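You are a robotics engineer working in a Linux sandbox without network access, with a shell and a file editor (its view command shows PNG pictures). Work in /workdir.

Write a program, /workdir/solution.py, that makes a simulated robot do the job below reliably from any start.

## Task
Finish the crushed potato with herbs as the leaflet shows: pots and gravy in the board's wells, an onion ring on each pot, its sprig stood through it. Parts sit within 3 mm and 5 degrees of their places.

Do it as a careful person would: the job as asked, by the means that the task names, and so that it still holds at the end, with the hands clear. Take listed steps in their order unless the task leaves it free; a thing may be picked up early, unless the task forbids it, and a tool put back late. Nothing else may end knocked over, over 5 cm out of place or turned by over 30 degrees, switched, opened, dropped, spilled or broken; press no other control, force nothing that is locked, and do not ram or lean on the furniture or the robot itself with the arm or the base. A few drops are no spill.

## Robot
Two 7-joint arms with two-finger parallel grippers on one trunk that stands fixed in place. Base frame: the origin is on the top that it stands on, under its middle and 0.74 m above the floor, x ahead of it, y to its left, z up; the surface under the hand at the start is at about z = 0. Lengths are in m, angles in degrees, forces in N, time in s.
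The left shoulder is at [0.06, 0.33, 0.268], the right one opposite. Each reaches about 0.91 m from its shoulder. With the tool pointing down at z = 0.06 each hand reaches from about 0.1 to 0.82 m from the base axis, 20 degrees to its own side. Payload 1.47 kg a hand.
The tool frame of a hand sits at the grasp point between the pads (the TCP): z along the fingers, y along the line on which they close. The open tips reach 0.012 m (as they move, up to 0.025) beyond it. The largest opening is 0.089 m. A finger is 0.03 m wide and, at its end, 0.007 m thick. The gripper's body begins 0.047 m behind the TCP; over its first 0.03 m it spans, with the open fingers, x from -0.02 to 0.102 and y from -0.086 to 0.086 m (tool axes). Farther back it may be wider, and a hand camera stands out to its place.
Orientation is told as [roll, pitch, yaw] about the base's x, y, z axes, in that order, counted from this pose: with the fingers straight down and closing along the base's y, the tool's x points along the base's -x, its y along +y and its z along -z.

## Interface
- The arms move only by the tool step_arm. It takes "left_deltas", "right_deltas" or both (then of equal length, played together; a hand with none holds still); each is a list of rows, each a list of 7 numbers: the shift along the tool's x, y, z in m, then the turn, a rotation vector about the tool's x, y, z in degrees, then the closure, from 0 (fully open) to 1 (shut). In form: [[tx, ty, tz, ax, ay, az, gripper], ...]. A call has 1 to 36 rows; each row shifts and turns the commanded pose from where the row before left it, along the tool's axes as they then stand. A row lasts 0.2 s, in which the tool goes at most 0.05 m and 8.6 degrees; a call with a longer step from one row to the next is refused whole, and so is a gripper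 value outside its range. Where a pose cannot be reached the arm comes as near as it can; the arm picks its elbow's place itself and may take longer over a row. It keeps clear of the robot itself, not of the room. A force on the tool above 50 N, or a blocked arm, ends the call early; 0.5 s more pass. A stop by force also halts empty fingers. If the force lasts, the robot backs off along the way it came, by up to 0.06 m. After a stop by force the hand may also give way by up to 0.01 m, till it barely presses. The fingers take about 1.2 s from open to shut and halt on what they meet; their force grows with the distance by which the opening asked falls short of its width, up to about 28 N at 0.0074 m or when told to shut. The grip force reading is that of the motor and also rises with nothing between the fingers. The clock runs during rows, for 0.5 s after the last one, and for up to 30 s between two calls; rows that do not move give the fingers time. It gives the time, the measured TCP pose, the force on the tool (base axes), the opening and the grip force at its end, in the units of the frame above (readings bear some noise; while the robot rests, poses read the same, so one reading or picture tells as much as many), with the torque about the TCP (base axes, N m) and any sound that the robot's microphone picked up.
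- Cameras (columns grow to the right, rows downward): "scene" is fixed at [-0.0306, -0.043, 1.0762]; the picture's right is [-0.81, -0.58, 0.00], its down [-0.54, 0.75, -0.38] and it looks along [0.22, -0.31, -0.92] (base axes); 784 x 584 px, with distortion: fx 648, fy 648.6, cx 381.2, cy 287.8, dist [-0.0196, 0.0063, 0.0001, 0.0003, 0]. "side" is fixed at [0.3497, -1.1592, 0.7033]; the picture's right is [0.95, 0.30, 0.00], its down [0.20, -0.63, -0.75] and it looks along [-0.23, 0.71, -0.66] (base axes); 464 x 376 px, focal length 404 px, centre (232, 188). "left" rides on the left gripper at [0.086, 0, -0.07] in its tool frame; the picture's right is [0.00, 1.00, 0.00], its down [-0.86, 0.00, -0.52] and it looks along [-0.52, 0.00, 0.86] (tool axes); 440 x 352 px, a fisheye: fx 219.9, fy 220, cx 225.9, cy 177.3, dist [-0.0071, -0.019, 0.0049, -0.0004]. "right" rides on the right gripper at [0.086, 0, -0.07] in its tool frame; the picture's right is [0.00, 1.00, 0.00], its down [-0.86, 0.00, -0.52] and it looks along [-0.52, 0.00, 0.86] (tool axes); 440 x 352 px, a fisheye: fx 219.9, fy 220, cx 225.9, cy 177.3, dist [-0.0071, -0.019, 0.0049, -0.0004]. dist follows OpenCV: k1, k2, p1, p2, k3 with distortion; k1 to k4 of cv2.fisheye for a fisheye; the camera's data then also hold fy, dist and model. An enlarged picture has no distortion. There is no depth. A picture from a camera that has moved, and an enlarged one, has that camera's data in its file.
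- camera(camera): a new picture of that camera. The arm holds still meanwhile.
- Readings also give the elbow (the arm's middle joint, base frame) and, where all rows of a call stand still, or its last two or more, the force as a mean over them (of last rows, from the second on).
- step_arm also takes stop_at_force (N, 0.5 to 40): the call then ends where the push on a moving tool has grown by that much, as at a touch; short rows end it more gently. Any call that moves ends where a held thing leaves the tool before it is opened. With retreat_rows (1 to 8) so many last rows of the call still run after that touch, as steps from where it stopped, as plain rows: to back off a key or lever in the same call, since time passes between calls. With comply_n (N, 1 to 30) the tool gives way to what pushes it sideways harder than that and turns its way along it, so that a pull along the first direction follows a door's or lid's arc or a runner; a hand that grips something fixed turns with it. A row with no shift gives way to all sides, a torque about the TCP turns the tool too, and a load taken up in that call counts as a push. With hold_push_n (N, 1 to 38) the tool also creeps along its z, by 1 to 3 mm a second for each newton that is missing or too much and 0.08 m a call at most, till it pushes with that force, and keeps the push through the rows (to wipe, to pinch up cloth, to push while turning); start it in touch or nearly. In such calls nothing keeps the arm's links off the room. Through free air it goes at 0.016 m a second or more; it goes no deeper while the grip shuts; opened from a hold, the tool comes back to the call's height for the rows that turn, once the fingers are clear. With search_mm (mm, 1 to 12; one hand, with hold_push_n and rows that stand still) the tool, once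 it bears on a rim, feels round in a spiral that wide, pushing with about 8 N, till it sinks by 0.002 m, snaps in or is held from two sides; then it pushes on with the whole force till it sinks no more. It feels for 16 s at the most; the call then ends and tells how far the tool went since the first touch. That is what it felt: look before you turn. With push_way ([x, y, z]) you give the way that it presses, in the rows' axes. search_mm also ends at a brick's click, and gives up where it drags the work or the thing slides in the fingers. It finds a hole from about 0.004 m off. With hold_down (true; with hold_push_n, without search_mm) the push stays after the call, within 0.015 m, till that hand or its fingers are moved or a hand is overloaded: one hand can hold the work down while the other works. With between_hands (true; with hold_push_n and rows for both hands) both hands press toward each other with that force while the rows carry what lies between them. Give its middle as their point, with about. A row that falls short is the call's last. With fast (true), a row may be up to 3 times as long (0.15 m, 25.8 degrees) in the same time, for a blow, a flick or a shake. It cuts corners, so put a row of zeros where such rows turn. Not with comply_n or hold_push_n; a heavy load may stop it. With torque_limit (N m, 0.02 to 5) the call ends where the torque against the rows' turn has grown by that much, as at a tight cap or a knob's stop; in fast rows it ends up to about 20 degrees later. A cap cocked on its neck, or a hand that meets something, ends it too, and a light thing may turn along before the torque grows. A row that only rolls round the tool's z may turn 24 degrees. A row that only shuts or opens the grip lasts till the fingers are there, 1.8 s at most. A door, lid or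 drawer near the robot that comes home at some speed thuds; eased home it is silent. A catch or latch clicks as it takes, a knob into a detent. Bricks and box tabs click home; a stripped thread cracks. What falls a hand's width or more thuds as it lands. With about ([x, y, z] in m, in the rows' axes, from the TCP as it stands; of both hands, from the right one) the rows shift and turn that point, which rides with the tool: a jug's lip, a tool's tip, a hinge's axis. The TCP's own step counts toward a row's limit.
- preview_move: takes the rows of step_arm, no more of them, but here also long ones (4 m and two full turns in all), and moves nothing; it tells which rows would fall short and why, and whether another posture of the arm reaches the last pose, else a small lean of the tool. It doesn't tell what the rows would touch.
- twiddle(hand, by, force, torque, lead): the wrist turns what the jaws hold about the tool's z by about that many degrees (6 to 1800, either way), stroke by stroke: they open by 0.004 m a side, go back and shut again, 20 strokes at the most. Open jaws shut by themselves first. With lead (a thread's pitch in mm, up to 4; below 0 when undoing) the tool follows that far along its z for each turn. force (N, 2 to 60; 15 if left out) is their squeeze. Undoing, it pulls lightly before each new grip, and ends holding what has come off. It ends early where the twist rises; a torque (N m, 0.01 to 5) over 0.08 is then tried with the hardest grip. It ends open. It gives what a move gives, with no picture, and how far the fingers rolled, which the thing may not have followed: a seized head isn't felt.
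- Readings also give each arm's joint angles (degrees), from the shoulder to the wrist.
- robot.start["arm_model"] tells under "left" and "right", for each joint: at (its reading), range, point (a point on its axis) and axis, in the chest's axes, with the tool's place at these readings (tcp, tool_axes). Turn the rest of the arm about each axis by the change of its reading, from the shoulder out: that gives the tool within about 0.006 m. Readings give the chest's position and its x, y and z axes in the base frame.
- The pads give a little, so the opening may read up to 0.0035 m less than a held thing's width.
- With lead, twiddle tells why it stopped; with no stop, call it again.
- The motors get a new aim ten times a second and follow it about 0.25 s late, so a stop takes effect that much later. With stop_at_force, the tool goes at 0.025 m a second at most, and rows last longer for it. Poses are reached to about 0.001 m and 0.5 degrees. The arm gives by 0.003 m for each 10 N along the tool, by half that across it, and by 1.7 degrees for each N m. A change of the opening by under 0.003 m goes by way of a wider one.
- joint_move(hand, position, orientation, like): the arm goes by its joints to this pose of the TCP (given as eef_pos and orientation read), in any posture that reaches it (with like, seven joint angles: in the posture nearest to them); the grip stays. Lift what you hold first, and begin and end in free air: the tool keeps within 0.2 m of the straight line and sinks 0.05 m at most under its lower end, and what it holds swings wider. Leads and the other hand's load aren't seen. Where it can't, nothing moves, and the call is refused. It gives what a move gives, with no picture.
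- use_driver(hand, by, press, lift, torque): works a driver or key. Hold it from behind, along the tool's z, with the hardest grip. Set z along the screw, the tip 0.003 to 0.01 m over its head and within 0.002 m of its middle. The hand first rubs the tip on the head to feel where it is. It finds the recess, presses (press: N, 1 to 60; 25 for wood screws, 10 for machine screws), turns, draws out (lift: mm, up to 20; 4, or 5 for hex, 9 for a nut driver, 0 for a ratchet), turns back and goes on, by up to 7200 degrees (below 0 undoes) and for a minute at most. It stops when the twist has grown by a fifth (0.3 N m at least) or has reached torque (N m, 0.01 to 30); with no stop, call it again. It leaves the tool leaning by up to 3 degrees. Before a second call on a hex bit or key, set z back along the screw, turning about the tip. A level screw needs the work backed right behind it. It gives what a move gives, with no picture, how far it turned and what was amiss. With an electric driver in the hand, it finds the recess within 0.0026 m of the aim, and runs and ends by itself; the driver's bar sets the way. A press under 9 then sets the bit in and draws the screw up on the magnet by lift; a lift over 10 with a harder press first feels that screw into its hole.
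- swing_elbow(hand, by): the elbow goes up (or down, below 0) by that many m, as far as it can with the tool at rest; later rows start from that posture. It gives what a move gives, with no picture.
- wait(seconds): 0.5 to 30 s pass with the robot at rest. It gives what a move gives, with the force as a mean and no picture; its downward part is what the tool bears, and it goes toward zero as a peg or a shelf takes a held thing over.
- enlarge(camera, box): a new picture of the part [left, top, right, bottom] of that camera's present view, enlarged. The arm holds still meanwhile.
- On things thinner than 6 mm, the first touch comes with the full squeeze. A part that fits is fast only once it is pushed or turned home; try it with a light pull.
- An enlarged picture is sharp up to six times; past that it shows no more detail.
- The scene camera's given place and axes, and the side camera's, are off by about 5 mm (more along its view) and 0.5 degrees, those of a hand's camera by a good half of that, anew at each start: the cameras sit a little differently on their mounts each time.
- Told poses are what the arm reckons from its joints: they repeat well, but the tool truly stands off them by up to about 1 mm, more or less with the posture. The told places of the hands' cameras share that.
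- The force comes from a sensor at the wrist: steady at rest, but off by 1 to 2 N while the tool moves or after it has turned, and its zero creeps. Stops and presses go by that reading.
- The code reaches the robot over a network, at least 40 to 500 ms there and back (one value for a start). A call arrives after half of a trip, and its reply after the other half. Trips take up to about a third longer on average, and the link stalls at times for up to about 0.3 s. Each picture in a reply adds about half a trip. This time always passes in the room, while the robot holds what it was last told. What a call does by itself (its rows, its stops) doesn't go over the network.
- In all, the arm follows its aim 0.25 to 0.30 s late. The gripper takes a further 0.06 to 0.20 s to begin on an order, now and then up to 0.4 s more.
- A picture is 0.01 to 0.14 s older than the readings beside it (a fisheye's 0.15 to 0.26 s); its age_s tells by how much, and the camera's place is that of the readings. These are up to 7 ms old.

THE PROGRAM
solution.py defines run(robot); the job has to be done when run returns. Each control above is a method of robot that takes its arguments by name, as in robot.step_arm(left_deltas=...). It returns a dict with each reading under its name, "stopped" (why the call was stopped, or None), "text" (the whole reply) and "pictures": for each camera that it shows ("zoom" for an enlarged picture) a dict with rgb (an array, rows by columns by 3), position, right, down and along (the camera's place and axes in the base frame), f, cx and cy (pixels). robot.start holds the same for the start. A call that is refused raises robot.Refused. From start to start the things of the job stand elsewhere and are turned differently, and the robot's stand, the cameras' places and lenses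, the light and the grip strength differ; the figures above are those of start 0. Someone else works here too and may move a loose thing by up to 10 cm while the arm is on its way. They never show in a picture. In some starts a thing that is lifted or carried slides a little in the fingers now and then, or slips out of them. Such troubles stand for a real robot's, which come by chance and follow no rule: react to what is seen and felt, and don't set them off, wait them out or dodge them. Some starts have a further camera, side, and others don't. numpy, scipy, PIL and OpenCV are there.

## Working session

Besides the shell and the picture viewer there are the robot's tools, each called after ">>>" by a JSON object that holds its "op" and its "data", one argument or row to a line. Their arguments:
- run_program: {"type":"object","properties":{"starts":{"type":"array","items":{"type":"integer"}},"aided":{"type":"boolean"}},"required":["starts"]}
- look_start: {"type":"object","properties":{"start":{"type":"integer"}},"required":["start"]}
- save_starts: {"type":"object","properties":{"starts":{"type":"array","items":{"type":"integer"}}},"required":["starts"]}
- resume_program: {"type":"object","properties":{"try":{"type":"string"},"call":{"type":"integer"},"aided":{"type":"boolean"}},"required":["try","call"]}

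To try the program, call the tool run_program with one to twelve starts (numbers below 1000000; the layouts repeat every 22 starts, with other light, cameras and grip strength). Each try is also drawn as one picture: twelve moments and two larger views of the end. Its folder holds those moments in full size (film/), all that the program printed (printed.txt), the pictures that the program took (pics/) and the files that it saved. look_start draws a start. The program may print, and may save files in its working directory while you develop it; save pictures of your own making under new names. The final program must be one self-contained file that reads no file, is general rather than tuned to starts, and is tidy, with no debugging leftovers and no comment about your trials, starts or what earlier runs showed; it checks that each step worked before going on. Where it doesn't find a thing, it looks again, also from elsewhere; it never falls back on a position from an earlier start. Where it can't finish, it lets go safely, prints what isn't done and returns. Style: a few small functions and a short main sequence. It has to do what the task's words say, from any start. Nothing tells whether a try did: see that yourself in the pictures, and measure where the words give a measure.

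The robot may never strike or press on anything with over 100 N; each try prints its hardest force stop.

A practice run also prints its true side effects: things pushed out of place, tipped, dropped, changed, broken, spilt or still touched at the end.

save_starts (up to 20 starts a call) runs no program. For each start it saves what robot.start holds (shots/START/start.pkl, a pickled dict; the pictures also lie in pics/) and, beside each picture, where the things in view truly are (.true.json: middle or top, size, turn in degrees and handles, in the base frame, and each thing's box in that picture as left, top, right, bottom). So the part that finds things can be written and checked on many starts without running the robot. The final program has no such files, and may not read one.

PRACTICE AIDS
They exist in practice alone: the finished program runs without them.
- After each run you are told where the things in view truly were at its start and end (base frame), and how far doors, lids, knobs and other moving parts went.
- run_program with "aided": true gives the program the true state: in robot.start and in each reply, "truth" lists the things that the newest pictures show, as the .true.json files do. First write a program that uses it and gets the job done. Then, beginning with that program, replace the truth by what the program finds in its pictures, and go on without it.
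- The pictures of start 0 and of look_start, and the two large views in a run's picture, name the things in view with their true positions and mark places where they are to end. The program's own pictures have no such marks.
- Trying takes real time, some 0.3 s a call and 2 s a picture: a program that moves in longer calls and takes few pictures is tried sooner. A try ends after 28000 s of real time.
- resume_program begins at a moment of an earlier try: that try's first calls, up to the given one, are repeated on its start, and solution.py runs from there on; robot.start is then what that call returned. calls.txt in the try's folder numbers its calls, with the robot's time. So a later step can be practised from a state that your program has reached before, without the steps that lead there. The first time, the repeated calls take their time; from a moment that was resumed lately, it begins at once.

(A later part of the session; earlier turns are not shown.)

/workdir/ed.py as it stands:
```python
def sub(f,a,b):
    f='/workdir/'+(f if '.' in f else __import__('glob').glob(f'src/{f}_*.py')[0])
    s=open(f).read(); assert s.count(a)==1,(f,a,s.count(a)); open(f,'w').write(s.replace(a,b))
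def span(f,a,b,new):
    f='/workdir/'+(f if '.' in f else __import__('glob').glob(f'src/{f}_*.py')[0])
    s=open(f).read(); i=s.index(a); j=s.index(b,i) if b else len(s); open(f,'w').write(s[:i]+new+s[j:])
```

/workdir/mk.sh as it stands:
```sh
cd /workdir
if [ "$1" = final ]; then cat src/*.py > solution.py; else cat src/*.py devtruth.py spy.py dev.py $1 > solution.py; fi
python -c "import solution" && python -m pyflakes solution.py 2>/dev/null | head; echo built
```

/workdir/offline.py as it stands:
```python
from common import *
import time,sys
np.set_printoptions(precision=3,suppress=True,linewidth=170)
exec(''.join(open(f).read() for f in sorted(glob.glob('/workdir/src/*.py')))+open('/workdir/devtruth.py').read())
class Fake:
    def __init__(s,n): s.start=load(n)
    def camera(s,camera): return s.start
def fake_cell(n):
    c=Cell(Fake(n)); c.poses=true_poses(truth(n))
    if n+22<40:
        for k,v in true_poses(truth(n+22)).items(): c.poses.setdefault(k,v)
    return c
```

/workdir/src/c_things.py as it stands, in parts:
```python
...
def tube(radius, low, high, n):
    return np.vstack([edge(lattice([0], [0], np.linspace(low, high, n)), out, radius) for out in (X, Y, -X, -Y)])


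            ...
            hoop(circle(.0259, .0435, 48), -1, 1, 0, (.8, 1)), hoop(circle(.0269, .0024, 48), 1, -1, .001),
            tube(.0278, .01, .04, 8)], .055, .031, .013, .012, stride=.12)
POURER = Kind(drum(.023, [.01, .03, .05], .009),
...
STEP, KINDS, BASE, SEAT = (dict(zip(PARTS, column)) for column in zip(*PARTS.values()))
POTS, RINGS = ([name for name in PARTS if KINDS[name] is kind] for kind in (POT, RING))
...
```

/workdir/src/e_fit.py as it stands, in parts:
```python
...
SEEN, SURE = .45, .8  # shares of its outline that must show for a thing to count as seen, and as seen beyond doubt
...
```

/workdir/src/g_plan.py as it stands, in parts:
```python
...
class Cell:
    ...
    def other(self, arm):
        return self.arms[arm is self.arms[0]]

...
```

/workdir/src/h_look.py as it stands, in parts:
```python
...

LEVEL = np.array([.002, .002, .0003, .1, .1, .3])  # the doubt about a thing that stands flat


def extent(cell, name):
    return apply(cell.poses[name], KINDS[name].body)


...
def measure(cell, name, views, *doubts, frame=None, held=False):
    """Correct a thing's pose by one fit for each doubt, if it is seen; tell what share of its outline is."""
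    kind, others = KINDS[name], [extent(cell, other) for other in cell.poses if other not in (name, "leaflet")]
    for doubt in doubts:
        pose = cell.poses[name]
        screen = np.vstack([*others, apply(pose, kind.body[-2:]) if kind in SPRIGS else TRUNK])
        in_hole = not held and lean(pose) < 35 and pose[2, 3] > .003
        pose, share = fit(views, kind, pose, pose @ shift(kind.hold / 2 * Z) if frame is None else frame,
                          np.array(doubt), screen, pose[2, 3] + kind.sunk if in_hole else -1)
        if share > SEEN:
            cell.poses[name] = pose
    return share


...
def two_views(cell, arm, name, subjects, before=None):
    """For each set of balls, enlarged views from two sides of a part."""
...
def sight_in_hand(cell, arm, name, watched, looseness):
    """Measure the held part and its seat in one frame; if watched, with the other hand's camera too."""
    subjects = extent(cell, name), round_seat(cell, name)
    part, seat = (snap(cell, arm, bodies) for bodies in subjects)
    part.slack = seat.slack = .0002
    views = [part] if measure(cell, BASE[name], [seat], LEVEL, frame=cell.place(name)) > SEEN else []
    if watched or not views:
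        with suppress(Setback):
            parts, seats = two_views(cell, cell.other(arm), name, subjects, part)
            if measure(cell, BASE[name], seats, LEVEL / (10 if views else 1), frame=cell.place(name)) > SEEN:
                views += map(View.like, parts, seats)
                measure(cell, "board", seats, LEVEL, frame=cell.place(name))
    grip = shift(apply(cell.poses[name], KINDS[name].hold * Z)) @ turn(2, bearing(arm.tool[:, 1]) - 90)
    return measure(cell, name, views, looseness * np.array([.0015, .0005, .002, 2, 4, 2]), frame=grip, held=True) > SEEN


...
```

```bash
cd /workdir && cat t2.py; cat judge.py; cat ev.sh; cat dev.py spy.py devtruth.py; ls runs | tail -10; df -h . | tail -1
```

```text
exec(open('vis.py').read())
W=[]
for f in sorted(glob.glob('runs/03[69]_*/log.pkl')):
    L=pickle.load(open(f,'rb'))
    for i,l in enumerate(L):
        if l['tag']=='sight_in_hand' and l['name'] in POTS and len(l['views'])==2:
            s=next(m for m in L[i:] if m['name'] not in POTS+['board'])
            if KINDS[s['name']] in SPRIGS: W.append((f.split('/')[1],i,l,s))
base=list(POT.edges);rb=RING.body.copy()
for tag in sys.argv[1:]:
    POT.edges=base[:-1]+[tube(.0278,.013,.042,20)] if 't' in tag else base
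    RING.body=drum(.0195,[.006],.0075) if 'r' in tag else rb
    sh=[];res=[];err=[]
    for n,i,l,s in W:
        vs=replay(l)
        if 's' in tag:
            for v in vs: v.slack=.001
        sh.append(measure(CELL,l['name'],vs,l['args'][0],frame=l['args'][1]))
        if len(s['views'])==3 and sh[-1]>SEEN:
            pot=CELL.poses[l['name']];ps=replay(s);CELL.poses[l['name']]=pot
            for p,v in zip(ps[1:],vs): p.like(v)
            s0=[p.slip.copy() for p in ps];q=measure(CELL,s['name'],ps,s['args'][0],frame=s['args'][1],held=True)
            if q>SEEN:
                T=CELL.poses[s['name']]
                res.append(np.sqrt(sum(((p.slip-a)**2).sum()*(((T[:3,3]-p.eye)@p.pose[:3,2])/p.picture['f']*1e3)**2 for p,a in zip(ps,s0))))
                t,tp=truly(s,s['name']),truly(s,l['name']);err.append(1e3*(middle(T,t)-t['centre']-middle(pot,tp)+tp['centre']))
    print(tag,len(sh),len(res),'share',np.nanpercentile(sh,[0,5,25,50,90]).round(2),'resid',np.percentile(res,[50,75,90,100]).round(2),'rms err',np.sqrt(np.mean(np.square(err),0)).round(2),flush=True)
"""judge.py: stdin or file with 'truly, at the end' lines -> worst offsets"""
import re,sys,numpy as np,pickle,glob
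for f in sorted(glob.glob(f'/workdir/runs/{sys.argv[1]}_*/end.pkl')):
    T=pickle.load(open(f,'rb'));g=lambda n:[t for t in T if t['name']==n]
    if not T: continue
    b=g('tasting board')[0];a=np.radians(b['yaw']);u=np.array([np.cos(a),np.sin(a),0]);o=[];bad=[]
    for x,p,s,z in((-.125,'red potato pot','parsley sprig',.079),(-.035,'black potato pot','purple basil sprig',.081),(.055,'blue potato pot','rosemary sprig',.0895),(.14,'gravy pourer',None,0)):
        P=g(p)[0];c=np.array(P['centre']);e=np.linalg.norm((c-b['centre']-x*u)[:2])
        if e>.0035 or P['tilt']>2 or c[2]>.049: bad.append(p)
        if s:
            r=min(np.linalg.norm(np.subtract(t['centre'],[*c[:2],.069])) for t in g('onion ring'));S=g(s)[0];d=np.linalg.norm(np.subtract(S['centre'],[*c[:2],z]))
            o.append('ring %.1f sprig %.1f/%d'%(1e3*r,1e3*d,S['tilt']))
            if r>.003: bad.append('ring')
            if d>.0032 or S['tilt']>5: bad.append(s)
        else:
            y=(P['yaw']-b['yaw']+180)%360-180;o.append('yaw %d'%y)
            if abs(y)>5: bad.append('yaw')
    print(f.split('/')[-2],'FAIL '+str(bad) if bad else 'ok',' | '.join(o))
cd /workdir; for d in runs/$1_*; do echo "== ${d#*start} $(tail -1 $d/events.txt) redo:$(grep -c -E ' pick (bas|par|ros)' $d/events.txt)"; grep -E '!!|WRONG|not found|DROP|REFUSED|STOP|SOUND|differs|lower False|sight_in_hand False' $d/events.txt | cut -c1-${2:-130}; cat $d/printed.txt | tail -8; done
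import time,sys
import builtins,re
def ev(*a):
    with open('events.txt','a') as f: builtins.print('%5.0f'%STATE.get('t',0),re.sub(r"np.float64|np\.|[(),']|(?<= ) +","",' '.join(map(str,a))),file=f)
print=ev
def traced(f,say):
    def g(*a,**k):
        t=time.process_time()
        try: r=f(*a,**k)
        except Setback as e: ev('  !!',f.__name__,e); raise
        ev(f.__name__,say(r,*a),'cpu %.0f'%(time.process_time()-t));return r
    return g
def off(cell,name):
    e=between(cell.place(name),cell.poses[name]);s='seat %s lean %.1f yaw %.1f'%((1e3*e[:3,3]).round(1),lean(e),bearing(e[:,0])) if norm(e[:3,3])<.02 else 'at %s lean %.0f'%(cell.poses[name][:3,3].round(3),lean(cell.poses[name]))
    if TRUE:
        t=truly(cell,name);s+=' | err %s tilt %.1f'%((1e3*(apply(cell.poses[name],[0,0,t['size'][2]/2])-t['centre'])).round(1),t['tilt'])
    return s+' share %.2f'%LOG[-1]['share']
SURVEYS=[]
def said_survey(r,cell,views,enough):
    SURVEYS.append(dict(truth=alltrue(),poses=dict(cell.poses),done=set(cell.done),before=STATE['before'],views=[(v.small,v.pose.copy(),v.screen,np.zeros(2),.0007) for v in views]))
    pickle.dump(SURVEYS,open('surveys.pkl','wb'))
    bad=[]
    for n in cell.poses if TRUE else []:
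        if n!='leaflet':
            t=truly(cell,n);e=norm(apply(cell.poses[n],[0,0,t['size'][2]/2])-t['centre'])
            if e>.012: bad.append('%s off %d tilt %d z %d'%(n,1e3*e,t['tilt'],1e3*t['centre'][2]))
    return [n for n in LOOKS if n not in cell.poses],'WRONG' if bad else '',bad
_fa=find_all
def find_all(cell,*a): STATE['before']=dict(cell.poses);return _fa(cell,*a)
find_all=traced(find_all,said_survey)
inspect=traced(inspect,lambda r,c,a,n:(a.hand,n,off(c,n)))
sight_in_hand=traced(sight_in_hand,lambda r,c,a,n,*_:(r,off(c,n)))
choose_move=traced(choose_move,lambda m,*_:(m.name,m.arm and m.arm.hand,round(m.cost,1),m.final))
pick=traced(pick,lambda r,c,m:(m.name,m.arm.opening))
lower=traced(lower,lambda r,c,a,n,g:(bool(r),round(1e3*(c.poses[n][2,3]-g[2,3]),1)))
put=traced(put,lambda *_:'')
_run=run
def run(robot):
    spy=Spy(robot)
    try: _run(spy)
    except Exception: traceback.print_exc()
    spy.camera(camera='scene')
    pickle.dump(LOG,open('log.pkl','wb'));pickle.dump(SURVEYS,open('surveys.pkl','wb'));pickle.dump(alltrue(),open('end.pkl','wb'))
_survey0=survey
def survey(cell):
    k=len(cell.done);STATE['stuck']=STATE.get('stuck',0)+1 if STATE.get('k')==k else 0;STATE['k']=k
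    if STATE['stuck']>4: raise Setback('enough')
    _survey0(cell)
import pickle,traceback
np.set_printoptions(precision=4,suppress=True,linewidth=200)
LOG=[];TRUE={};STATE={}
class Spy:
    def __init__(s,r): s.r=r;s.start=r.start;s.Refused=r.Refused;s.note(r.start)
    def note(s,r):
        if 'clock' in r: STATE['t']=r['clock']
        for n in {t['name'] for t in r.get('truth',[])}:
            new=[t for t in r['truth'] if t['name']==n]
            if n=='onion ring' and len(new)<3: new+= sorted(TRUE.get(n,[]),key=lambda o:-min(norm(np.subtract(o['centre'],t['centre'])) for t in new))[:3-len(new)]
            TRUE[n]=new
    def __getattr__(s,k):
        def f(**kw):
            try: r=getattr(s.r,k)(**kw)
            except s.Refused as e: print('REFUSED',k,e,{a:np.round(b,3) if a!='hand' and a!='camera' else b for a,b in kw.items()}); raise
            s.note(r)
            if k=='joint_move':
                d=np.array(r[kw['hand']+'_joint angles'])-kw['like'];d=abs(np.r_[d[0]+d[2],d[1],d[3:]] if abs(kw['like'][1])<6 else d).max()
                if d>15: print('  posture differs',np.round(kw['like']),np.round(r[kw['hand']+'_joint angles']))
            if r['stopped'] and 'as was asked' not in r['stopped']: print('  STOP',r['clock'],r['stopped'])
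            for a in r:
                if 'sound' in a or 'heard' in a: print('  SOUND',r['clock'],r[a])
            return r
        return f
def alltrue(): return [t for v in TRUE.values() for t in v]
def truly(cell,name):
    key='ring' if 'ring' in name else name
    return min((t for t in alltrue() if TN.get(t['name'])==key),key=lambda t:norm(t['centre']-cell.poses[name][:3,3]))

_view=Arm.view
def _v(self,points=None):
    v=_view(self,points);v.picture['hand']=self.hand;v.picture['tool']=self.tool;v.picture['opening']=self.opening
    STATE['n']=STATE.get('n',0)+1;v.picture['png']=cv2.imencode('.jpg',v.picture['rgb'],[cv2.IMWRITE_JPEG_QUALITY,98,cv2.IMWRITE_JPEG_SAMPLING_FACTOR,cv2.IMWRITE_JPEG_SAMPLING_FACTOR_444])[1];v.small={k:x for k,x in v.picture.items() if k!='rgb'};return v
Arm.view=_v
_measure=measure
def measure(cell,name,views,*doubts,frame=None,held=False):
    e=dict(tag=traceback.extract_stack()[-2].name,t=STATE['t'],name=name,poses=dict(cell.poses),truth=alltrue(),views=[(v.small,v.pose.copy(),v.screen,v.slip,v.slack) for v in views],args=(doubts[0],frame,held),tools=[a.tool for a in cell.arms])
    e['share']=_measure(cell,name,views,*doubts,frame=frame,held=held);e['after']=cell.poses[name];LOG.append(e);return e['share']
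TN={'tasting board':'board','herb stand':'stand','garnish slate':'slate','leaflet':'leaflet','red potato pot':'red pot','black potato pot':'black pot','blue potato pot':'blue pot','gravy pourer':'gravy','parsley sprig':'parsley','purple basil sprig':'basil','rosemary sprig':'rosemary','onion ring':'ring'}
def true_pose(t):
    T=shift(t['centre'])@turn(2,t['yaw'])
    n=TN[t['name']]
    if n=='leaflet': return T@shift([0,-.095,-.133])
    if t['tilt']<1: T[2,3]=t['foot_top_z'][0];return T
    if t['tilt']>60: T=T@turn(0,t['tilt'])
    return T@shift([0,0,-t['size'][2]/2])
def true_poses(ts):
    out={};rings=['first ring','second ring','third ring']
    for t in ts:
        if t['name'] in TN:
            n=TN[t['name']]
            if n=='leaflet' and (abs(t['centre'][1])>.5): continue
            out[rings.pop(0) if n=='ring' else n]=true_pose(t)
    return out
037_start108
038_start108
039_start112
039_start113
039_start114
039_start115
039_start116
039_start117
039_start118
039_start119
/dev/vda        252G  7.8G   74G  10% /
```

```bash
cd /workdir && cat > /tmp/e.py <<'EOF'
import sys;sys.path.insert(0,'/workdir')
from ed import *
sub('c','tube(.0278, .01, .04, 8)]','tube(.0278, .013, .042, 20)]')
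sub('h','''    kind, others = KINDS[name], [extent(cell, other) for other in cell.poses if other not in (name, "leaflet")]
''','''    kind = KINDS[name]
    others = [extent(cell, n) + [0, 0, 0, LUMPS * (n in RINGS)] for n in cell.poses if n not in (name, "leaflet")]
''')
sub('h','''# the doubt about a thing that stands flat
''','''# the doubt about a thing that stands flat
LUMPS = .0015  # how far a ring's batter may stand out
''')
sub('h','''            parts, seats = two_views(cell, cell.other(arm), name, subjects, part)
''','''            parts, seats = two_views(cell, cell.other(arm), name, subjects, part)
            for seat in seats:
                seat.slack = .001
''')
sub('h','''    return measure(cell, name, views, looseness * np.array([.0015, .0005, .002, 2, 4, 2]), frame=grip, held=True) > SEEN
''','''    share = measure(cell, name, views, looseness * np.array([.0015, .0005, .002, 2, 4, 2]), frame=grip, held=True)
    return share > SEEN and (len(views) > 1 or not watched)
''')
EOF
python /tmp/e.py && bash mk.sh
```

```text
built
```

>>> {"op": "run_program", "data": {
  "starts": [120,121,122,123,124,125,126,127],
  "aided": true
}}

```text
start 120: the program ran to its end; ended at 1009 s after 539 calls; force stops 0; side effects: none; picture: runs/040_start120/film.png
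truly, at the start (base frame, m): tasting board middle [0.331, 0.106, 0.015], turned 91.0 degrees; red potato pot middle [0.305, 0.478, 0.023], turned -125.0 degrees; onion ring middle [0.097, -0.032, 0.006], turned -140.0 degrees; parsley sprig middle [0.398, -0.332, 0.017], turned 34.0 degrees; black potato pot middle [0.459, 0.377, 0.023], turned 0.0 degrees; onion ring middle [0.154, -0.351, 0.006], turned -104.0 degrees; purple basil sprig middle [0.153, 0.084, 0.016], turned 8.0 degrees; blue potato pot middle [0.248, 0.353, 0.023], turned 118.0 degrees; onion ring middle [0.252, -0.177, 0.012], turned 94.0 degrees; rosemary sprig middle [0.358, -0.143, 0.058], turned -90.0 degrees; gravy pourer middle [0.072, 0.215, 0.03], turned 134.0 degrees; leaflet middle [0.542, 0.056, 0.133], turned -99.0 degrees; herb stand middle [0.357, -0.2, 0.014], turned -90.0 degrees; garnish slate middle [0.265, -0.204, 0.003], turned -87.0 degrees
truly, at the end (base frame, m): tasting board middle [0.331, 0.106, 0.015], turned 91.0 degrees; red potato pot middle [0.333, -0.017, 0.041], turned 156.0 degrees; onion ring middle [0.333, 0.071, 0.069], turned -147.0 degrees; parsley sprig middle [0.335, -0.018, 0.079], turned 165.0 degrees; black potato pot middle [0.332, 0.072, 0.041], turned -40.0 degrees; onion ring middle [0.335, -0.017, 0.069], turned -46.0 degrees; purple basil sprig middle [0.333, 0.07, 0.081], turned -58.0 degrees; blue potato pot middle [0.329, 0.16, 0.041], turned 58.0 degrees; onion ring middle [0.329, 0.159, 0.069], turned 177.0 degrees; rosemary sprig middle [0.328, 0.159, 0.09], turned -68.0 degrees; gravy pourer middle [0.328, 0.247, 0.048], turned 94.0 degrees; sea salt box middle [0.127, -0.685, 0.009], turned -84.0 degrees; gravy stock box middle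 [0.227, -0.675, 0.009], turned -84.0 degrees; herb rub tin middle [0.327, -0.68, 0.009], turned -90.0 degrees; post sleeve middle [0.402, 0.898, 0.101], turned -90.0 degrees

start 121: the program ran to its end; ended at 1192 s after 647 calls; force stops 0; side effects: none; picture: runs/040_start121/film.png
truly, at the start (base frame, m): tasting board middle [0.282, 0.17, 0.015], turned -90.0 degrees; red potato pot middle [0.295, 0.421, 0.023], turned -40.0 degrees; onion ring middle [0.395, -0.331, 0.006], turned 61.0 degrees; parsley sprig middle [0.407, 0.031, 0.017], turned 151.0 degrees; black potato pot middle [0.165, 0.286, 0.023], turned -1.0 degrees; onion ring middle [0.108, -0.113, 0.006], turned -170.0 degrees; purple basil sprig middle [0.504, -0.132, 0.016], turned 24.0 degrees; blue potato pot middle [0.111, 0.204, 0.023], turned 57.0 degrees; onion ring middle [0.245, -0.185, 0.012], turned 91.0 degrees; rosemary sprig middle [0.36, -0.12, 0.058], turned -98.0 degrees; gravy pourer middle [0.401, 0.3, 0.03], turned 99.0 degrees; leaflet middle [0.591, 0.227, 0.133], turned -80.0 degrees; herb stand middle [0.352, -0.176, 0.014], turned -97.0 degrees
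truly, at the end (base frame, m): tasting board middle [0.282, 0.17, 0.015], turned -90.0 degrees; red potato pot middle [0.283, 0.294, 0.041], turned -86.0 degrees; onion ring middle [0.282, 0.206, 0.069], turned 143.0 degrees; parsley sprig middle [0.283, 0.292, 0.079], turned -102.0 degrees; black potato pot middle [0.282, 0.206, 0.041], turned -16.0 degrees; onion ring middle [0.281, 0.115, 0.069], turned -132.0 degrees; purple basil sprig middle [0.284, 0.205, 0.081], turned 77.0 degrees; blue potato pot middle [0.281, 0.115, 0.041], turned 117.0 degrees; onion ring middle [0.283, 0.295, 0.069], turned 125.0 degrees; rosemary sprig middle [0.28, 0.114, 0.09], turned -83.0 degrees; gravy pourer middle [0.282, 0.03, 0.048], turned -92.0 degrees; sea salt box middle [0.127, -0.635, 0.009], turned -84.0 degrees; gravy stock box middle [0.227, -0.625, 0.009], turned -84.0 degrees; herb rub tin middle [0.327, -0.63, 0.009], turned -90.0 degrees

start 122: the program ran to its end; ended at 972 s after 521 calls; force stops 0; side effects: none; picture: runs/040_start122/film.png
truly, at the start (base frame, m): tasting board middle [0.288, -0.039, 0.015], turned -108.0 degrees; red potato pot middle [0.357, 0.216, 0.023], turned 7.0 degrees; onion ring middle [0.166, -0.476, 0.011], turned -20.0 degrees; parsley sprig middle [-0.019, -0.443, 0.017], turned -175.0 degrees; black potato pot middle [0.098, 0.005, 0.023], turned 70.0 degrees; onion ring middle [0.451, -0.55, 0.006], turned -103.0 degrees; purple basil sprig middle [0.31, -0.594, 0.016], turned -24.0 degrees; blue potato pot middle [0.09, -0.172, 0.023], turned 43.0 degrees; onion ring middle [0.038, -0.576, 0.006], turned -89.0 degrees; rosemary sprig middle [0.345, -0.372, 0.058], turned -101.0 degrees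; gravy pourer middle [0.226, 0.226, 0.03], turned 20.0 degrees; leaflet middle [0.55, -0.263, 0.133], turned -87.0 degrees; garnish slate middle [0.207, -0.538, 0.003], turned -90.0 degrees; sea salt box middle [0.077, -0.985, 0.009], turned -84.0 degrees; gravy stock box middle [0.177, -0.975, 0.009], turned -84.0 degrees
truly, at the end (base frame, m): tasting board middle [0.288, -0.039, 0.015], turned -108.0 degrees; red potato pot middle [0.327, 0.08, 0.041], turned 6.0 degrees; onion ring middle [0.328, 0.081, 0.069], turned 44.0 degrees; parsley sprig middle [0.328, 0.078, 0.079], turned -76.0 degrees; black potato pot middle [0.299, -0.006, 0.041], turned 100.0 degrees; onion ring middle [0.27, -0.089, 0.069], turned -54.0 degrees; purple basil sprig middle [0.3, -0.007, 0.081], turned 39.0 degrees; blue potato pot middle [0.27, -0.09, 0.041], turned 6.0 degrees; onion ring middle [0.299, -0.007, 0.069], turned 97.0 degrees; rosemary sprig middle [0.272, -0.091, 0.09], turned -42.0 degrees; gravy pourer middle [0.243, -0.172, 0.048], turned -108.0 degrees; steel cross middle [0.224, 0.725, 0.009], turned -82.0 degrees; skewer middle [0.354, 0.763, 0.081], turned -90.0 degrees; skewer middle [0.354, 0.723, 0.081], turned -90.0 degrees; sea salt box middle [0.077, -0.985, 0.009], turned -84.0 degrees; skewer middle [0.354, 0.643, 0.081], turned -90.0 degrees

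start 123: the program ran to its end; ended at 1660 s after 888 calls; force stops 0; side effects: none; picture: runs/040_start123/film.png
truly, at the start (base frame, m): tasting board middle [0.309, 0.063, 0.015], turned -98.0 degrees; red potato pot middle [0.276, 0.461, 0.023], turned 1.0 degrees; onion ring middle [0.259, -0.413, 0.006], turned -103.0 degrees; parsley sprig middle [0.501, -0.157, 0.017], turned 92.0 degrees; black potato pot middle [0.163, 0.16, 0.023], turned 174.0 degrees; onion ring middle [0.07, -0.077, 0.006], turned 113.0 degrees; purple basil sprig middle [0.416, -0.379, 0.016], turned 126.0 degrees; blue potato pot middle [0.401, 0.493, 0.023], turned 19.0 degrees; onion ring middle [0.172, -0.324, 0.006], turned 108.0 degrees; rosemary sprig middle [0.35, -0.184, 0.058], turned -88.0 degrees; gravy pourer middle [0.363, 0.381, 0.03], turned -147.0 degrees; herb stand middle [0.352, -0.241, 0.014], turned -88.0 degrees; leaflet middle [0.579, 0.11, 0.133], turned -93.0 degrees; garnish slate middle [0.252, -0.247, 0.003], turned -90.0 degrees
truly, at the end (base frame, m): tasting board middle [0.309, 0.063, 0.015], turned -98.0 degrees; red potato pot middle [0.327, 0.188, 0.041], turned -60.0 degrees; onion ring middle [0.326, 0.186, 0.069], turned -49.0 degrees; parsley sprig middle [0.327, 0.186, 0.079], turned -114.0 degrees; black potato pot middle [0.314, 0.098, 0.041], turned 163.0 degrees; onion ring middle [0.301, 0.007, 0.069], turned 105.0 degrees; purple basil sprig middle [0.316, 0.097, 0.081], turned 155.0 degrees; blue potato pot middle [0.302, 0.007, 0.041], turned -59.0 degrees; onion ring middle [0.314, 0.098, 0.069], turned 88.0 degrees; rosemary sprig middle [0.301, 0.005, 0.09], turned -74.0 degrees; gravy pourer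 middle [0.289, -0.076, 0.048], turned -101.0 degrees; sea salt box middle [0.127, -0.735, 0.009], turned -84.0 degrees; gravy stock box middle [0.227, -0.725, 0.009], turned -84.0 degrees; herb rub tin middle [0.327, -0.73, 0.009], turned -90.0 degrees; post sleeve middle [0.402, 0.848, 0.101], turned -90.0 degrees

start 124: the program ran to its end; ended at 1264 s after 641 calls; force stops 0; side effects: none; picture: runs/040_start124/film.png
truly, at the start (base frame, m): tasting board middle [0.272, -0.229, 0.015], turned -92.0 degrees; red potato pot middle [0.421, -0.166, 0.023], turned -145.0 degrees; onion ring middle [0.407, -0.343, 0.006], turned -169.0 degrees; parsley sprig middle [0.099, -0.5, 0.017], turned 71.0 degrees; black potato pot middle [0.448, 0.052, 0.023], turned -3.0 degrees; onion ring middle [0.156, -0.21, 0.006], turned -11.0 degrees; purple basil sprig middle [0.123, -0.595, 0.016], turned -25.0 degrees; blue potato pot middle [0.137, -0.057, 0.023], turned -158.0 degrees; onion ring middle [0.252, -0.508, 0.012], turned -120.0 degrees; rosemary sprig middle [0.435, -0.49, 0.058], turned -90.0 degrees; gravy pourer middle [0.231, 0.062, 0.03], turned 100.0 degrees; leaflet middle [0.602, -0.25, 0.133], turned -97.0 degrees; garnish slate middle [0.252, -0.547, 0.003], turned -90.0 degrees
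truly, at the end (base frame, m): tasting board middle [0.272, -0.228, 0.015], turned -92.0 degrees; red potato pot middle [0.275, -0.102, 0.041], turned 29.0 degrees; onion ring middle [0.275, -0.103, 0.069], turned 105.0 degrees; parsley sprig middle [0.277, -0.103, 0.079], turned -65.0 degrees; black potato pot middle [0.272, -0.193, 0.041], turned -34.0 degrees; onion ring middle [0.273, -0.194, 0.069], turned -119.0 degrees; purple basil sprig middle [0.274, -0.193, 0.081], turned -171.0 degrees; blue potato pot middle [0.271, -0.283, 0.041], turned 145.0 degrees; onion ring middle [0.271, -0.283, 0.069], turned -75.0 degrees; rosemary sprig middle [0.27, -0.286, 0.09], turned -138.0 degrees; gravy pourer middle [0.268, -0.369, 0.048], turned -92.0 degrees; steel cross middle [0.274, 0.675, 0.009], turned -82.0 degrees; skewer middle [0.404, 0.713, 0.081], turned -90.0 degrees; sea salt box middle [0.127, -1.035, 0.009], turned -84.0 degrees; skewer middle [0.404, 0.673, 0.081], turned -90.0 degrees; garnish slate middle [0.252, -0.547, 0.003], turned -90.0 degrees

start 125: the program ran to its end; ended at 1044 s after 556 calls; force stops 0; side effects: none; picture: runs/040_start125/film.png
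truly, at the start (base frame, m): tasting board middle [0.281, 0.01, 0.015], turned -91.0 degrees; red potato pot middle [0.46, 0.441, 0.023], turned 19.0 degrees; onion ring middle [0.438, -0.279, 0.006], turned 63.0 degrees; parsley sprig middle [0.146, -0.147, 0.017], turned -100.0 degrees; black potato pot middle [0.534, 0.265, 0.023], turned 108.0 degrees; onion ring middle [0.062, -0.166, 0.006], turned -42.0 degrees; purple basil sprig middle [0.288, -0.374, 0.022], turned -35.0 degrees; blue potato pot middle [0.223, 0.277, 0.023], turned 148.0 degrees; onion ring middle [0.389, -0.176, 0.006], turned -10.0 degrees; rosemary sprig middle [0.358, -0.243, 0.058], turned -90.0 degrees; gravy pourer middle [0.42, 0.201, 0.03], turned 68.0 degrees; herb stand middle [0.357, -0.3, 0.014], turned -90.0 degrees; garnish slate middle [0.252, -0.297, 0.003], turned -90.0 degrees; leaflet middle [0.598, -0.009, 0.133], turned -99.0 degrees
truly, at the end (base frame, m): tasting board middle [0.281, 0.01, 0.015], turned -91.0 degrees; red potato pot middle [0.283, 0.136, 0.041], turned -21.0 degrees; onion ring middle [0.279, 0.044, 0.069], turned 132.0 degrees; parsley sprig middle [0.283, 0.134, 0.079], turned -87.0 degrees; black potato pot middle [0.28, 0.045, 0.041], turned -29.0 degrees; onion ring middle [0.28, -0.044, 0.069], turned 79.0 degrees; purple basil sprig middle [0.279, 0.043, 0.081], turned 166.0 degrees; blue potato pot middle [0.28, -0.044, 0.041], turned 112.0 degrees; onion ring middle [0.284, 0.136, 0.069], turned 35.0 degrees; rosemary sprig middle [0.278, -0.045, 0.09], turned 11.0 degrees; gravy pourer middle [0.279, -0.129, 0.048], turned -91.0 degrees; sea salt box middle [0.127, -0.785, 0.009], turned -84.0 degrees; gravy stock box middle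 [0.227, -0.775, 0.009], turned -84.0 degrees; post sleeve middle [0.402, 0.798, 0.101], turned -90.0 degrees; herb rub tin middle [0.327, -0.78, 0.009], turned -90.0 degrees; steel cross middle [0.274, 0.925, 0.009], turned -82.0 degrees

start 126: the program ran to its end; ended at 860 s after 420 calls; force stops 0; side effects: none; picture: runs/040_start126/film.png
truly, at the start (base frame, m): tasting board middle [0.309, -0.139, 0.015], turned -93.0 degrees; red potato pot middle [0.317, 0.16, 0.023], turned -97.0 degrees; onion ring middle [0.187, -0.43, 0.012], turned 21.0 degrees; parsley sprig middle [0.153, -0.607, 0.017], turned 95.0 degrees; black potato pot middle [0.406, 0.1, 0.023], turned -133.0 degrees; onion ring middle [0.421, -0.228, 0.006], turned 81.0 degrees; purple basil sprig middle [0.536, -0.474, 0.016], turned -9.0 degrees; blue potato pot middle [0.109, -0.003, 0.023], turned -106.0 degrees; onion ring middle [0.157, -0.491, 0.011], turned -113.0 degrees; rosemary sprig middle [0.33, -0.389, 0.058], turned -77.0 degrees; gravy pourer middle [0.462, 0.261, 0.03], turned 29.0 degrees; leaflet middle [0.599, -0.088, 0.133], turned -82.0 degrees; sea salt box middle [0.127, -0.935, 0.009], turned -84.0 degrees; gravy stock box middle [0.227, -0.925, 0.009], turned -84.0 degrees
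truly, at the end (base frame, m): tasting board middle [0.309, -0.139, 0.015], turned -93.0 degrees; red potato pot middle [0.316, -0.014, 0.041], turned -117.0 degrees; onion ring middle [0.306, -0.193, 0.069], turned 24.0 degrees; parsley sprig middle [0.317, -0.016, 0.079], turned -50.0 degrees; black potato pot middle [0.31, -0.105, 0.041], turned -141.0 degrees; onion ring middle [0.316, -0.015, 0.069], turned 127.0 degrees; purple basil sprig middle [0.312, -0.106, 0.081], turned -63.0 degrees; blue potato pot middle [0.305, -0.194, 0.041], turned -64.0 degrees; onion ring middle [0.312, -0.104, 0.069], turned -43.0 degrees; rosemary sprig middle [0.306, -0.196, 0.09], turned -29.0 degrees; gravy pourer middle [0.301, -0.278, 0.048], turned -93.0 degrees; sea salt box middle [0.127, -0.935, 0.009], turned -84.0 degrees; steel cross middle [0.274, 0.775, 0.009], turned -82.0 degrees; gravy stock box middle [0.227, -0.925, 0.009], turned -84.0 degrees; skewer middle [0.404, 0.773, 0.081], turned -90.0 degrees; skewer middle [0.404, 0.733, 0.081], turned -90.0 degrees

start 127: the program ran to its end; ended at 827 s after 452 calls; force stops 0; side effects: none; picture: runs/040_start127/film.png
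truly, at the start (base frame, m): tasting board middle [0.215, 0.038, 0.015], turned -88.0 degrees; red potato pot middle [0.42, 0.361, 0.023], turned 16.0 degrees; onion ring middle [0.408, -0.336, 0.006], turned 130.0 degrees; parsley sprig middle [0.274, -0.479, 0.017], turned 13.0 degrees; black potato pot middle [0.359, 0.018, 0.023], turned 68.0 degrees; onion ring middle [0.207, -0.458, 0.006], turned -76.0 degrees; purple basil sprig middle [0.208, -0.216, 0.022], turned -140.0 degrees; blue potato pot middle [0.362, 0.208, 0.023], turned -152.0 degrees; onion ring middle [0.069, -0.195, 0.006], turned -12.0 degrees; rosemary sprig middle [0.307, -0.215, 0.058], turned -94.0 degrees; gravy pourer middle [0.17, 0.311, 0.03], turned 113.0 degrees; leaflet middle [0.533, -0.027, 0.133], turned -94.0 degrees; herb stand middle [0.302, -0.272, 0.014], turned -94.0 degrees; garnish slate middle [0.204, -0.281, 0.003], turned -86.0 degrees
truly, at the end (base frame, m): tasting board middle [0.215, 0.038, 0.015], turned -88.0 degrees; red potato pot middle [0.211, 0.162, 0.041], turned -8.0 degrees; onion ring middle [0.21, 0.161, 0.069], turned -172.0 degrees; parsley sprig middle [0.211, 0.164, 0.079], turned -86.0 degrees; black potato pot middle [0.214, 0.074, 0.041], turned 75.0 degrees; onion ring middle [0.215, 0.072, 0.069], turned 37.0 degrees; purple basil sprig middle [0.213, 0.072, 0.081], turned -118.0 degrees; blue potato pot middle [0.216, -0.017, 0.041], turned 160.0 degrees; onion ring middle [0.216, -0.018, 0.069], turned -43.0 degrees; rosemary sprig middle [0.218, -0.018, 0.09], turned -45.0 degrees; gravy pourer middle [0.218, -0.101, 0.048], turned -88.0 degrees; sea salt box middle [0.077, -0.785, 0.009], turned -84.0 degrees; gravy stock box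 middle [0.177, -0.775, 0.009], turned -84.0 degrees; post sleeve middle [0.352, 0.798, 0.101], turned -90.0 degrees; herb rub tin middle [0.277, -0.78, 0.009], turned -90.0 degrees; skewer middle [0.354, 0.843, 0.081], turned -90.0 degrees
```

```bash
cd /workdir && python judge.py 040 && bash ev.sh 040
```

```text
040_start120 ok ring 2.0 sprig 2.2/3 | ring 1.4 sprig 2.2/2 | ring 1.0 sprig 1.5/2 | yaw 3
040_start121 ok ring 1.0 sprig 2.0/2 | ring 0.0 sprig 2.2/2 | ring 0.0 sprig 1.5/2 | yaw -2
040_start122 ok ring 1.4 sprig 2.2/3 | ring 1.0 sprig 1.4/2 | ring 1.0 sprig 2.3/2 | yaw 0
040_start123 ok ring 2.2 sprig 2.0/3 | ring 0.0 sprig 2.2/2 | ring 1.0 sprig 2.3/2 | yaw -3
040_start124 FAIL ['rosemary sprig'] ring 1.0 sprig 2.2/2 | ring 1.4 sprig 2.0/2 | ring 0.0 sprig 3.2/3 | yaw 0
040_start125 ok ring 1.0 sprig 2.0/2 | ring 1.4 sprig 2.2/2 | ring 0.0 sprig 2.3/2 | yaw 0
040_start126 ok ring 1.0 sprig 2.2/3 | ring 2.2 sprig 2.2/2 | ring 1.4 sprig 2.3/2 | yaw 0
040_start127 ok ring 1.4 sprig 2.0/2 | ring 2.2 sprig 2.2/3 | ring 1.0 sprig 2.3/1 | yaw 0
== 120  1009 All parts sit in their places. redo:5
  737  !! inspect the rosemary is not where it was
== 121  1192 All parts sit in their places. redo:6
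  236 REFUSED joint_move it found no way there; nothing moved {hand: left position: array[0.168 0.287 0.114] orientation: array[ -
  236 REFUSED joint_move it found no way there; nothing moved {hand: left position: array[0.243 0.279 0.178] orientation: array[ 6
  237 REFUSED joint_move it found no way there; nothing moved {hand: left position: array[0.243 0.279 0.178] orientation: array[ 6
  237  !! pick it found no way there; nothing moved
  315 REFUSED joint_move it found no way there; nothing moved {hand: left position: array[0.165 0.288 0.114] orientation: array[ 0
  317 REFUSED joint_move it found no way there; nothing moved {hand: left position: array[0.165 0.288 0.114] orientation: array[ 0
  317 REFUSED joint_move it found no way there; nothing moved {hand: left position: array[0.192 0.283 0.138] orientation: array[ 0
  317  !! pick it found no way there; nothing moved
 1034 sight_in_hand False_ at [0.281 0.116 0.107] lean 0 | err [ 0.1 0. -0.5] tilt 1.0 share 0.00 cpu 3
== 122   972 All parts sit in their places. redo:6
   39 find_all [] WRONG [basil off 16 tilt 90 z 16] cpu 16
  516 REFUSED joint_move it found no way there; nothing moved {hand: right position: array[ 0.446 -0.47  0.224] orientation: array
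== 123  1660 All parts sit in their places. redo:7
  498  !! pick the fingers did not get the second ring
  705 sight_in_hand False at [0.301 0.01 0.11 ] lean 1 | err [0.8 0.9 0.2] tilt 1.0 share 0.84 cpu 3
  714 sight_in_hand False at [0.301 0.009 0.111] lean 1 | err [ 1.1 -0.1 1.9] tilt 1.0 share 0.83 cpu 2
  722 sight_in_hand False at [0.303 0.007 0.115] lean 1 | err [ 2.2 -1.9 5.9] tilt 1.0 share 0.81 cpu 3
  729 lower False 6.0 cpu 0
  731  !! put the rosemary does not go down into its place
 1028  !! inspect the parsley is not where it was
 1082  !! inspect the parsley is not where it was
 1132  !! inspect the parsley is not where it was
 1287  !! pick the parsley has been moved
== 124  1264 All parts sit in their places. redo:4
  125  STOP 124.8 stopped right hand: the held thing left the tool; the commanded pose is now the measured one
  125  !! put stopped right hand: the held thing left the tool; the commanded pose is now the measured one
  255 lower False 11.3 cpu 0
  612  !! pick the fingers did not get the first ring
  846 REFUSED joint_move it found no way there; nothing moved {hand: right position: array[ 0.479 -0.427 0.192] orientation: array
== 125  1044 All parts sit in their places. redo:6
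== 126   859 All parts sit in their places. redo:3
  588 REFUSED joint_move it found no way there; nothing moved {hand: right position: array[ 0.572 -0.56  0.19 ] orientation: array
== 127   827 All parts sit in their places. redo:3
  320 lower False 10.8 cpu 0
```

```bash
cd /workdir && grep -E 'rosemary' runs/040_start124/events.txt | tail -5; echo; sed -n '/^  68/,$p' runs/040_start123/events.txt | cut -c1-150 | head -90
```

```text
 1071 inspect right rosemary seat [-0.7 0.1 0. ] lean 4.6 yaw 0.0 | err [-0.2 0.4 1.2] tilt 4.0 share 0.89 cpu 2
 1071 choose_move rosemary right 0.7 True cpu 1
 1085 pick rosemary 0.0224 cpu 0
 1129 inspect right rosemary seat [-0.6 0.3 0. ] lean 3.8 yaw 0.1 | err [-1. 0.5 0.7] tilt 3.0 share 0.73 cpu 2
 1258 inspect right rosemary seat [-0.5 0.3 0. ] lean 3.8 yaw 0.1 | err [-1. 0. 0.3] tilt 3.0 share 0.83 cpu 2
```

```bash
cd /workdir && cat vis.py; sed -n '/^  2[0-9][0-9]/,/^  4[0-9][0-9]/p' runs/040_start121/events.txt | cut -c1-330 | head -40
```

```text
exec(open('/workdir/offline.py').read())
import os
def logs(pat='011_*'): return [(f.split('/')[-2],pickle.load(open(f,'rb'))) for p in pat.split() for f in sorted(glob.glob(f'/workdir/runs/{p}/log.pkl'))]
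def calib(pics):
    vs=[View(p,MOUNT) for p in pics]
    for v in vs: v.screen=np.array([[9,9,9,.01]]);v.slack=1e-5
    T,q=fit(vs,FINGERS,np.eye(4),np.eye(4),np.array([.003,.003,.003,.3,.3,.3]))
    return T,q,vs
def mounts(L): return {h:np.linalg.inv(calib([v[0] for v in L[0]['views'] if v[0]['hand']==h])[0])@MOUNT for h in ('left','right')}
def views_of(l,M):
    out=[]
    for p,pose,screen in l['views']:
        v=View(p,pose@between(l['mounts'][p['hand']=='right'],M[p['hand']]));v.screen=screen;out.append(v)
    return out
def overlay(v,items,k=1,gamma=1):
    im=cv2.resize((255*(v.picture['rgb']/255.)**gamma).astype('u1'),None,fx=k,fy=k,interpolation=cv2.INTER_CUBIC)
    for kind,T,col in items:
        line=outline(kind.edges,apply(np.linalg.inv(T),v.eye));P=apply(T,line[0]);P=P[v.shows(P)]
        for u in v.project(P): cv2.circle(im,tuple(np.rint(((u+.5)*k-.5)*8).astype(int).tolist()),6,col,-1,cv2.LINE_AA,3)
    return im
def truly(l,name):
    key='ring' if 'ring' in name else name
    return min((t for t in l['truth'] if TN.get(t['name'])==key),key=lambda t:norm(t['centre']-l['poses'].get(name,np.eye(4))[:3,3]))
def middle(T,t): return apply(T,[0,0,t['size'][2]/2])
def everything(pat='011_* 009_*'):
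    MM=pickle.load(open('mounts.pkl','rb')) if os.path.exists('mounts.pkl') else {}
    for n,L in logs(pat):
        if n not in MM: MM[n]=mounts(L);pickle.dump(MM,open('mounts.pkl','wb'))
        for i,l in enumerate(L): yield n,i,l,MM[n]
def fitw(im,w=400,h=400):
    k=min(w/im.shape[1],h/im.shape[0]);return cv2.resize(im,None,fx=k,fy=k,interpolation=cv2.INTER_AREA)
def label(im,s): im=im.copy();cv2.putText(im,s,(3,14),0,.45,(0,0,0),3);cv2.putText(im,s,(3,14),0,.45,(255,255,0),1);return im
CELL=fake_cell(0)
def replay(l):
    vs=[]
    for p,pose,screen,slip,slack in l['views']:
        if 'rgb' not in p: p=dict(p,rgb=cv2.imdecode(p['png'],1))
        v=View(p,pose.copy(),slack);v.screen=screen;v.slip=slip;vs.append(v)
    CELL.poses=dict(l['poses']);return vs
def crop(v,name,T,size=260,gamma=.7,pad=15):
    u=v.project(apply(T,np.vstack(KINDS[name].edges)[:,:3]));c=(u.min(0)+u.max(0))/2;h=(u.max(0)-u.min(0)).max()/2+pad;k=3
    im=overlay(v,[(KINDS[name],T,(255,0,0))],k,gamma);return fitw(cv2.getRectSubPix(im,(int(2*h*k),)*2,tuple((c*k).tolist())),size,size)
def surveys(pat='025_* 026_* 027_*'):
    out=[]
    for p in pat.split():
        for f in sorted(glob.glob(f'/workdir/runs/{p}/survey*.pkl')):
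            S=pickle.load(open(f,'rb'));n=f.split('/')[-2].split('start')[1]
            out+=[(f'{n}.{i}',s) for i,s in enumerate(S)] if type(S) is list else [(n,S)]
    return out
  207 inspect left black pot at [0.167 0.288 0. ] lean 0 | err [ 1.9 1.8 -0.5] tilt 0.0 share 0.28 cpu 14
  207 choose_move black pot left 7.1 True cpu 3
  236 REFUSED joint_move it found no way there; nothing moved {hand: left position: array[0.168 0.287 0.114] orientation: array[ -0. -20. 160.] like: array[ -77.91  -62.89  70.94  159.884 -137.194 -76.126 108. ]}
  236 REFUSED joint_move it found no way there; nothing moved {hand: left position: array[0.243 0.279 0.178] orientation: array[ 6.026 -0.115 162.842] like: array[ -76.605 -50.645 52.27  152.442 -137.447 -75.663 108.6 ]}
  237 REFUSED joint_move it found no way there; nothing moved {hand: left position: array[0.243 0.279 0.178] orientation: array[ 6.026 -0.115 162.842] like: array[ -76.605 -50.645 52.27  152.442 -137.447 -75.663 108.6 ]}
  237  !! pick it found no way there; nothing moved
  237 Setback: it found no way there; nothing moved
  274 find_all []  [] cpu 10
  274 choose_move black pot left 5.3 True cpu 1
  298 inspect left black pot at [0.164 0.288 0. ] lean 0 | err [-0.6 1.9 -0.5] tilt 0.0 share 0.81 cpu 3
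  298 choose_move black pot left 9.6 True cpu 3
  315 REFUSED joint_move it found no way there; nothing moved {hand: left position: array[0.165 0.288 0.114] orientation: array[ 0.  -20.  163.125] like: array[ -78.157 -61.293 70.666 160.26  -137.719 -75.494 111. ]}
  317 REFUSED joint_move it found no way there; nothing moved {hand: left position: array[0.165 0.288 0.114] orientation: array[ 0.  -20.  163.125] like: array[ -78.157 -61.293 70.666 160.26  -137.719 -75.494 111. ]}
  317 REFUSED joint_move it found no way there; nothing moved {hand: left position: array[0.192 0.283 0.138] orientation: array[ 0.816 -20.187 162.465] like: array[ -81.129 -58.296 70.633 152.98  -140.66  -78.247 113.9 ]}
  317  !! pick it found no way there; nothing moved
  317 Setback: it found no way there; nothing moved
  354 find_all []  [] cpu 10
  354 choose_move black pot left 6.3 True cpu 1
  379 inspect left black pot at [0.166 0.288 0. ] lean 0 | err [ 0.8 2.1 -0.5] tilt 0.0 share 0.82 cpu 2
  379 choose_move black pot left 6.1 True cpu 3
  396 pick black pot 0.0557 cpu 0
  399 sight_in_hand True at [0.281 0.206 0.088] lean 0 | err [0.1 0. 0.7] tilt 1.0 share 0.60 cpu 0
  407 lower True 4.5 cpu 0
```

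```bash
cd /workdir && awk '$1>=640' runs/040_start123/events.txt | cut -c1-150 | head -75; cat offline.py
```

```text
  641 put cpu 4
  654 inspect right basil seat [-0.2 -0.5 0. ] lean 3.0 yaw -0.0 | err [-0.9 -1.8 -0. ] tilt 2.0 share 0.66 cpu 2
  654 choose_move parsley None inf True cpu 2
  654 choose_move rosemary right 0.4 True cpu 1
  665 inspect right rosemary at [ 0.35 -0.185 0.006] lean 0 | err [-0.2 -1.5 -0.5] tilt 1.0 share 1.00 cpu 1
  665 choose_move rosemary left 0.4 True cpu 1
  692 pick rosemary 0.0223 cpu 1
  705 sight_in_hand False at [0.301 0.01 0.11 ] lean 1 | err [0.8 0.9 0.2] tilt 1.0 share 0.84 cpu 3
  714 sight_in_hand False at [0.301 0.009 0.111] lean 1 | err [ 1.1 -0.1 1.9] tilt 1.0 share 0.83 cpu 2
  722 sight_in_hand False at [0.303 0.007 0.115] lean 1 | err [ 2.2 -1.9 5.9] tilt 1.0 share 0.81 cpu 3
  729 lower False 6.0 cpu 0
  731  !! put the rosemary does not go down into its place
  731 Setback: the rosemary does not go down into its place
  782 find_all []  [] cpu 11
  782 choose_move parsley None inf True cpu 2
  782 choose_move rosemary right 0.5 True cpu 1
  803 inspect right rosemary seat [0.8 0.5 0.1] lean 6.8 yaw -0.2 | err [-2.1 -1.4 0.1] tilt 7.0 share 0.91 cpu 2
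  803 choose_move rosemary left 0.7 True cpu 1
  830 pick rosemary 0.0232 cpu 1
  853 sight_in_hand True at [0.297 0.01 0.108] lean 1 | err [-2. 2.4 0.3] tilt 1.0 share 0.82 cpu 6
  861 lower True 0.2 cpu 0
  866 put cpu 7
  876 inspect left rosemary seat [-0.6 0.3 0. ] lean 4.4 yaw 0.1 | err [-0.1 0.8 -0.3] tilt 3.0 share 0.80 cpu 2
  876 choose_move rosemary right 0.6 True cpu 1
  902 pick rosemary 0.0229 cpu 1
  916 sight_in_hand True at [0.3 0.006 0.108] lean 1 | err [-0.5 -0.8 -0.1] tilt 1.0 share 0.91 cpu 3
  924 lower True -0.6 cpu 0
  930 put cpu 3
  939 inspect right rosemary seat [-0.3 -0.6 0. ] lean 4.5 yaw -0.1 | err [-0.9 -1.5 -0.4] tilt 3.0 share 0.62 cpu 2
  939 choose_move rosemary left 0.8 True cpu 1
  968 pick rosemary 0.0232 cpu 1
  979 sight_in_hand True at [0.301 0.007 0.107] lean 2 | err [-0.6 0.8 -0.1] tilt 2.0 share 0.89 cpu 3
  987 lower True -0.8 cpu 0
  992 put cpu 3
 1005 inspect left rosemary seat [-0.6 0.1 0. ] lean 3.3 yaw 0.0 | err [ 0.1 1.3 -0.2] tilt 2.0 share 0.62 cpu 2
 1005 choose_move parsley None inf True cpu 2
 1028  !! inspect the parsley is not where it was
 1028 Setback: the parsley is not where it was
 1066 find_all []  [] cpu 7
 1066 choose_move parsley None inf True cpu 2
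 1082  !! inspect the parsley is not where it was
 1082 Setback: the parsley is not where it was
 1118 find_all []  [] cpu 6
 1118 choose_move parsley None inf True cpu 2
 1132  !! inspect the parsley is not where it was
 1132 Setback: the parsley is not where it was
 1168 find_all []  [] cpu 7
 1168 choose_move parsley None inf True cpu 2
 1182 inspect right parsley at [ 0.458 -0.159 0.014] lean 90 | err [-1.5 -0.6 -2.6] tilt 90.0 share 1.00 cpu 2
 1182 choose_move parsley left 11.8 False cpu 18
 1231 pick parsley 0.0035 cpu 2
 1243 lower True -4.1 cpu 0
 1246 put cpu 0
 1251 inspect left parsley at [ 0.501 -0.191 0.038] lean 118 | err [3.7 1.5 1.1] tilt 90.0 share 0.53 cpu 2
 1251 choose_move parsley right 5.9 False cpu 20
 1287  !! pick the parsley has been moved
 1287 Setback: the parsley has been moved
 1326 find_all []  [] cpu 7
 1326 choose_move parsley right 2.5 True cpu 2
 1340 inspect right parsley at [ 0.501 -0.187 0.013] lean 89 | err [-2.2 -1.1 -3.2] tilt 90.0 share 0.98 cpu 2
 1340 choose_move parsley right 2.8 True cpu 1
 1355 pick parsley 0.0348 cpu 0
 1377 sight_in_hand True at [0.333 0.184 0.109] lean 4 | err [-1.1 -1.4 -0.2] tilt 3.0 share 0.95 cpu 4
 1385 lower True 0.3 cpu 0
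 1390 put cpu 4
 1403 inspect right parsley seat [-0.5 -0.1 0. ] lean 3.2 yaw -0.0 | err [-3.4 -1.6 -0.4] tilt 3.0 share 0.59 cpu 2
 1410 inspect right gravy seat [ 0.4 0.3 -0.5] lean 0.1 yaw -2.6 | err [-0.1 -1.7 -1. ] tilt 0.0 share 0.96 cpu 2
 1431 inspect left red pot seat [ 3.2 -2.3 0.8] lean 5.9 yaw -0.0 | err [-1.1 -2.3 0.1] tilt 0.0 share 0.21 cpu 16
 1431 Setback: the red pot has shifted
 1481 find_all []  [] cpu 8
 1481 choose_move red pot left 2.3 True cpu 1
 1506 inspect left red pot seat [ 0.2 -0.6 -0.2] lean 0.1 yaw -118.4 | err [-1.9 -0.7 -0.6] tilt 0.0 share 0.30 cpu 14
 1536 inspect right gravy seat [ 0.6 0.3 -0.2] lean 0.1 yaw -2.8 | err [-0.1 -1.7 -0.8] tilt 0.0 share 0.98 cpu 3
 1551 inspect left red pot seat [ 1. 1.1 -1.8] lean 0.1 yaw -118.5 | err [-0.1 -2.7 -2.3] tilt 0.0 share 0.25 cpu 14
 1576 inspect left black pot seat [1.3 0.5 0.4] lean 0.1 yaw 0.3 | err [ 0.2 -1. 0.1] tilt 0.0 share 0.20 cpu 14
from common import *
import time,sys
np.set_printoptions(precision=3,suppress=True,linewidth=170)
exec(''.join(open(f).read() for f in sorted(glob.glob('/workdir/src/*.py')))+open('/workdir/devtruth.py').read())
class Fake:
    def __init__(s,n): s.start=load(n)
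    def camera(s,camera): return s.start
def fake_cell(n):
    c=Cell(Fake(n)); c.poses=true_poses(truth(n))
    if n+22<40:
        for k,v in true_poses(truth(n+22)).items(): c.poses.setdefault(k,v)
    return c
```

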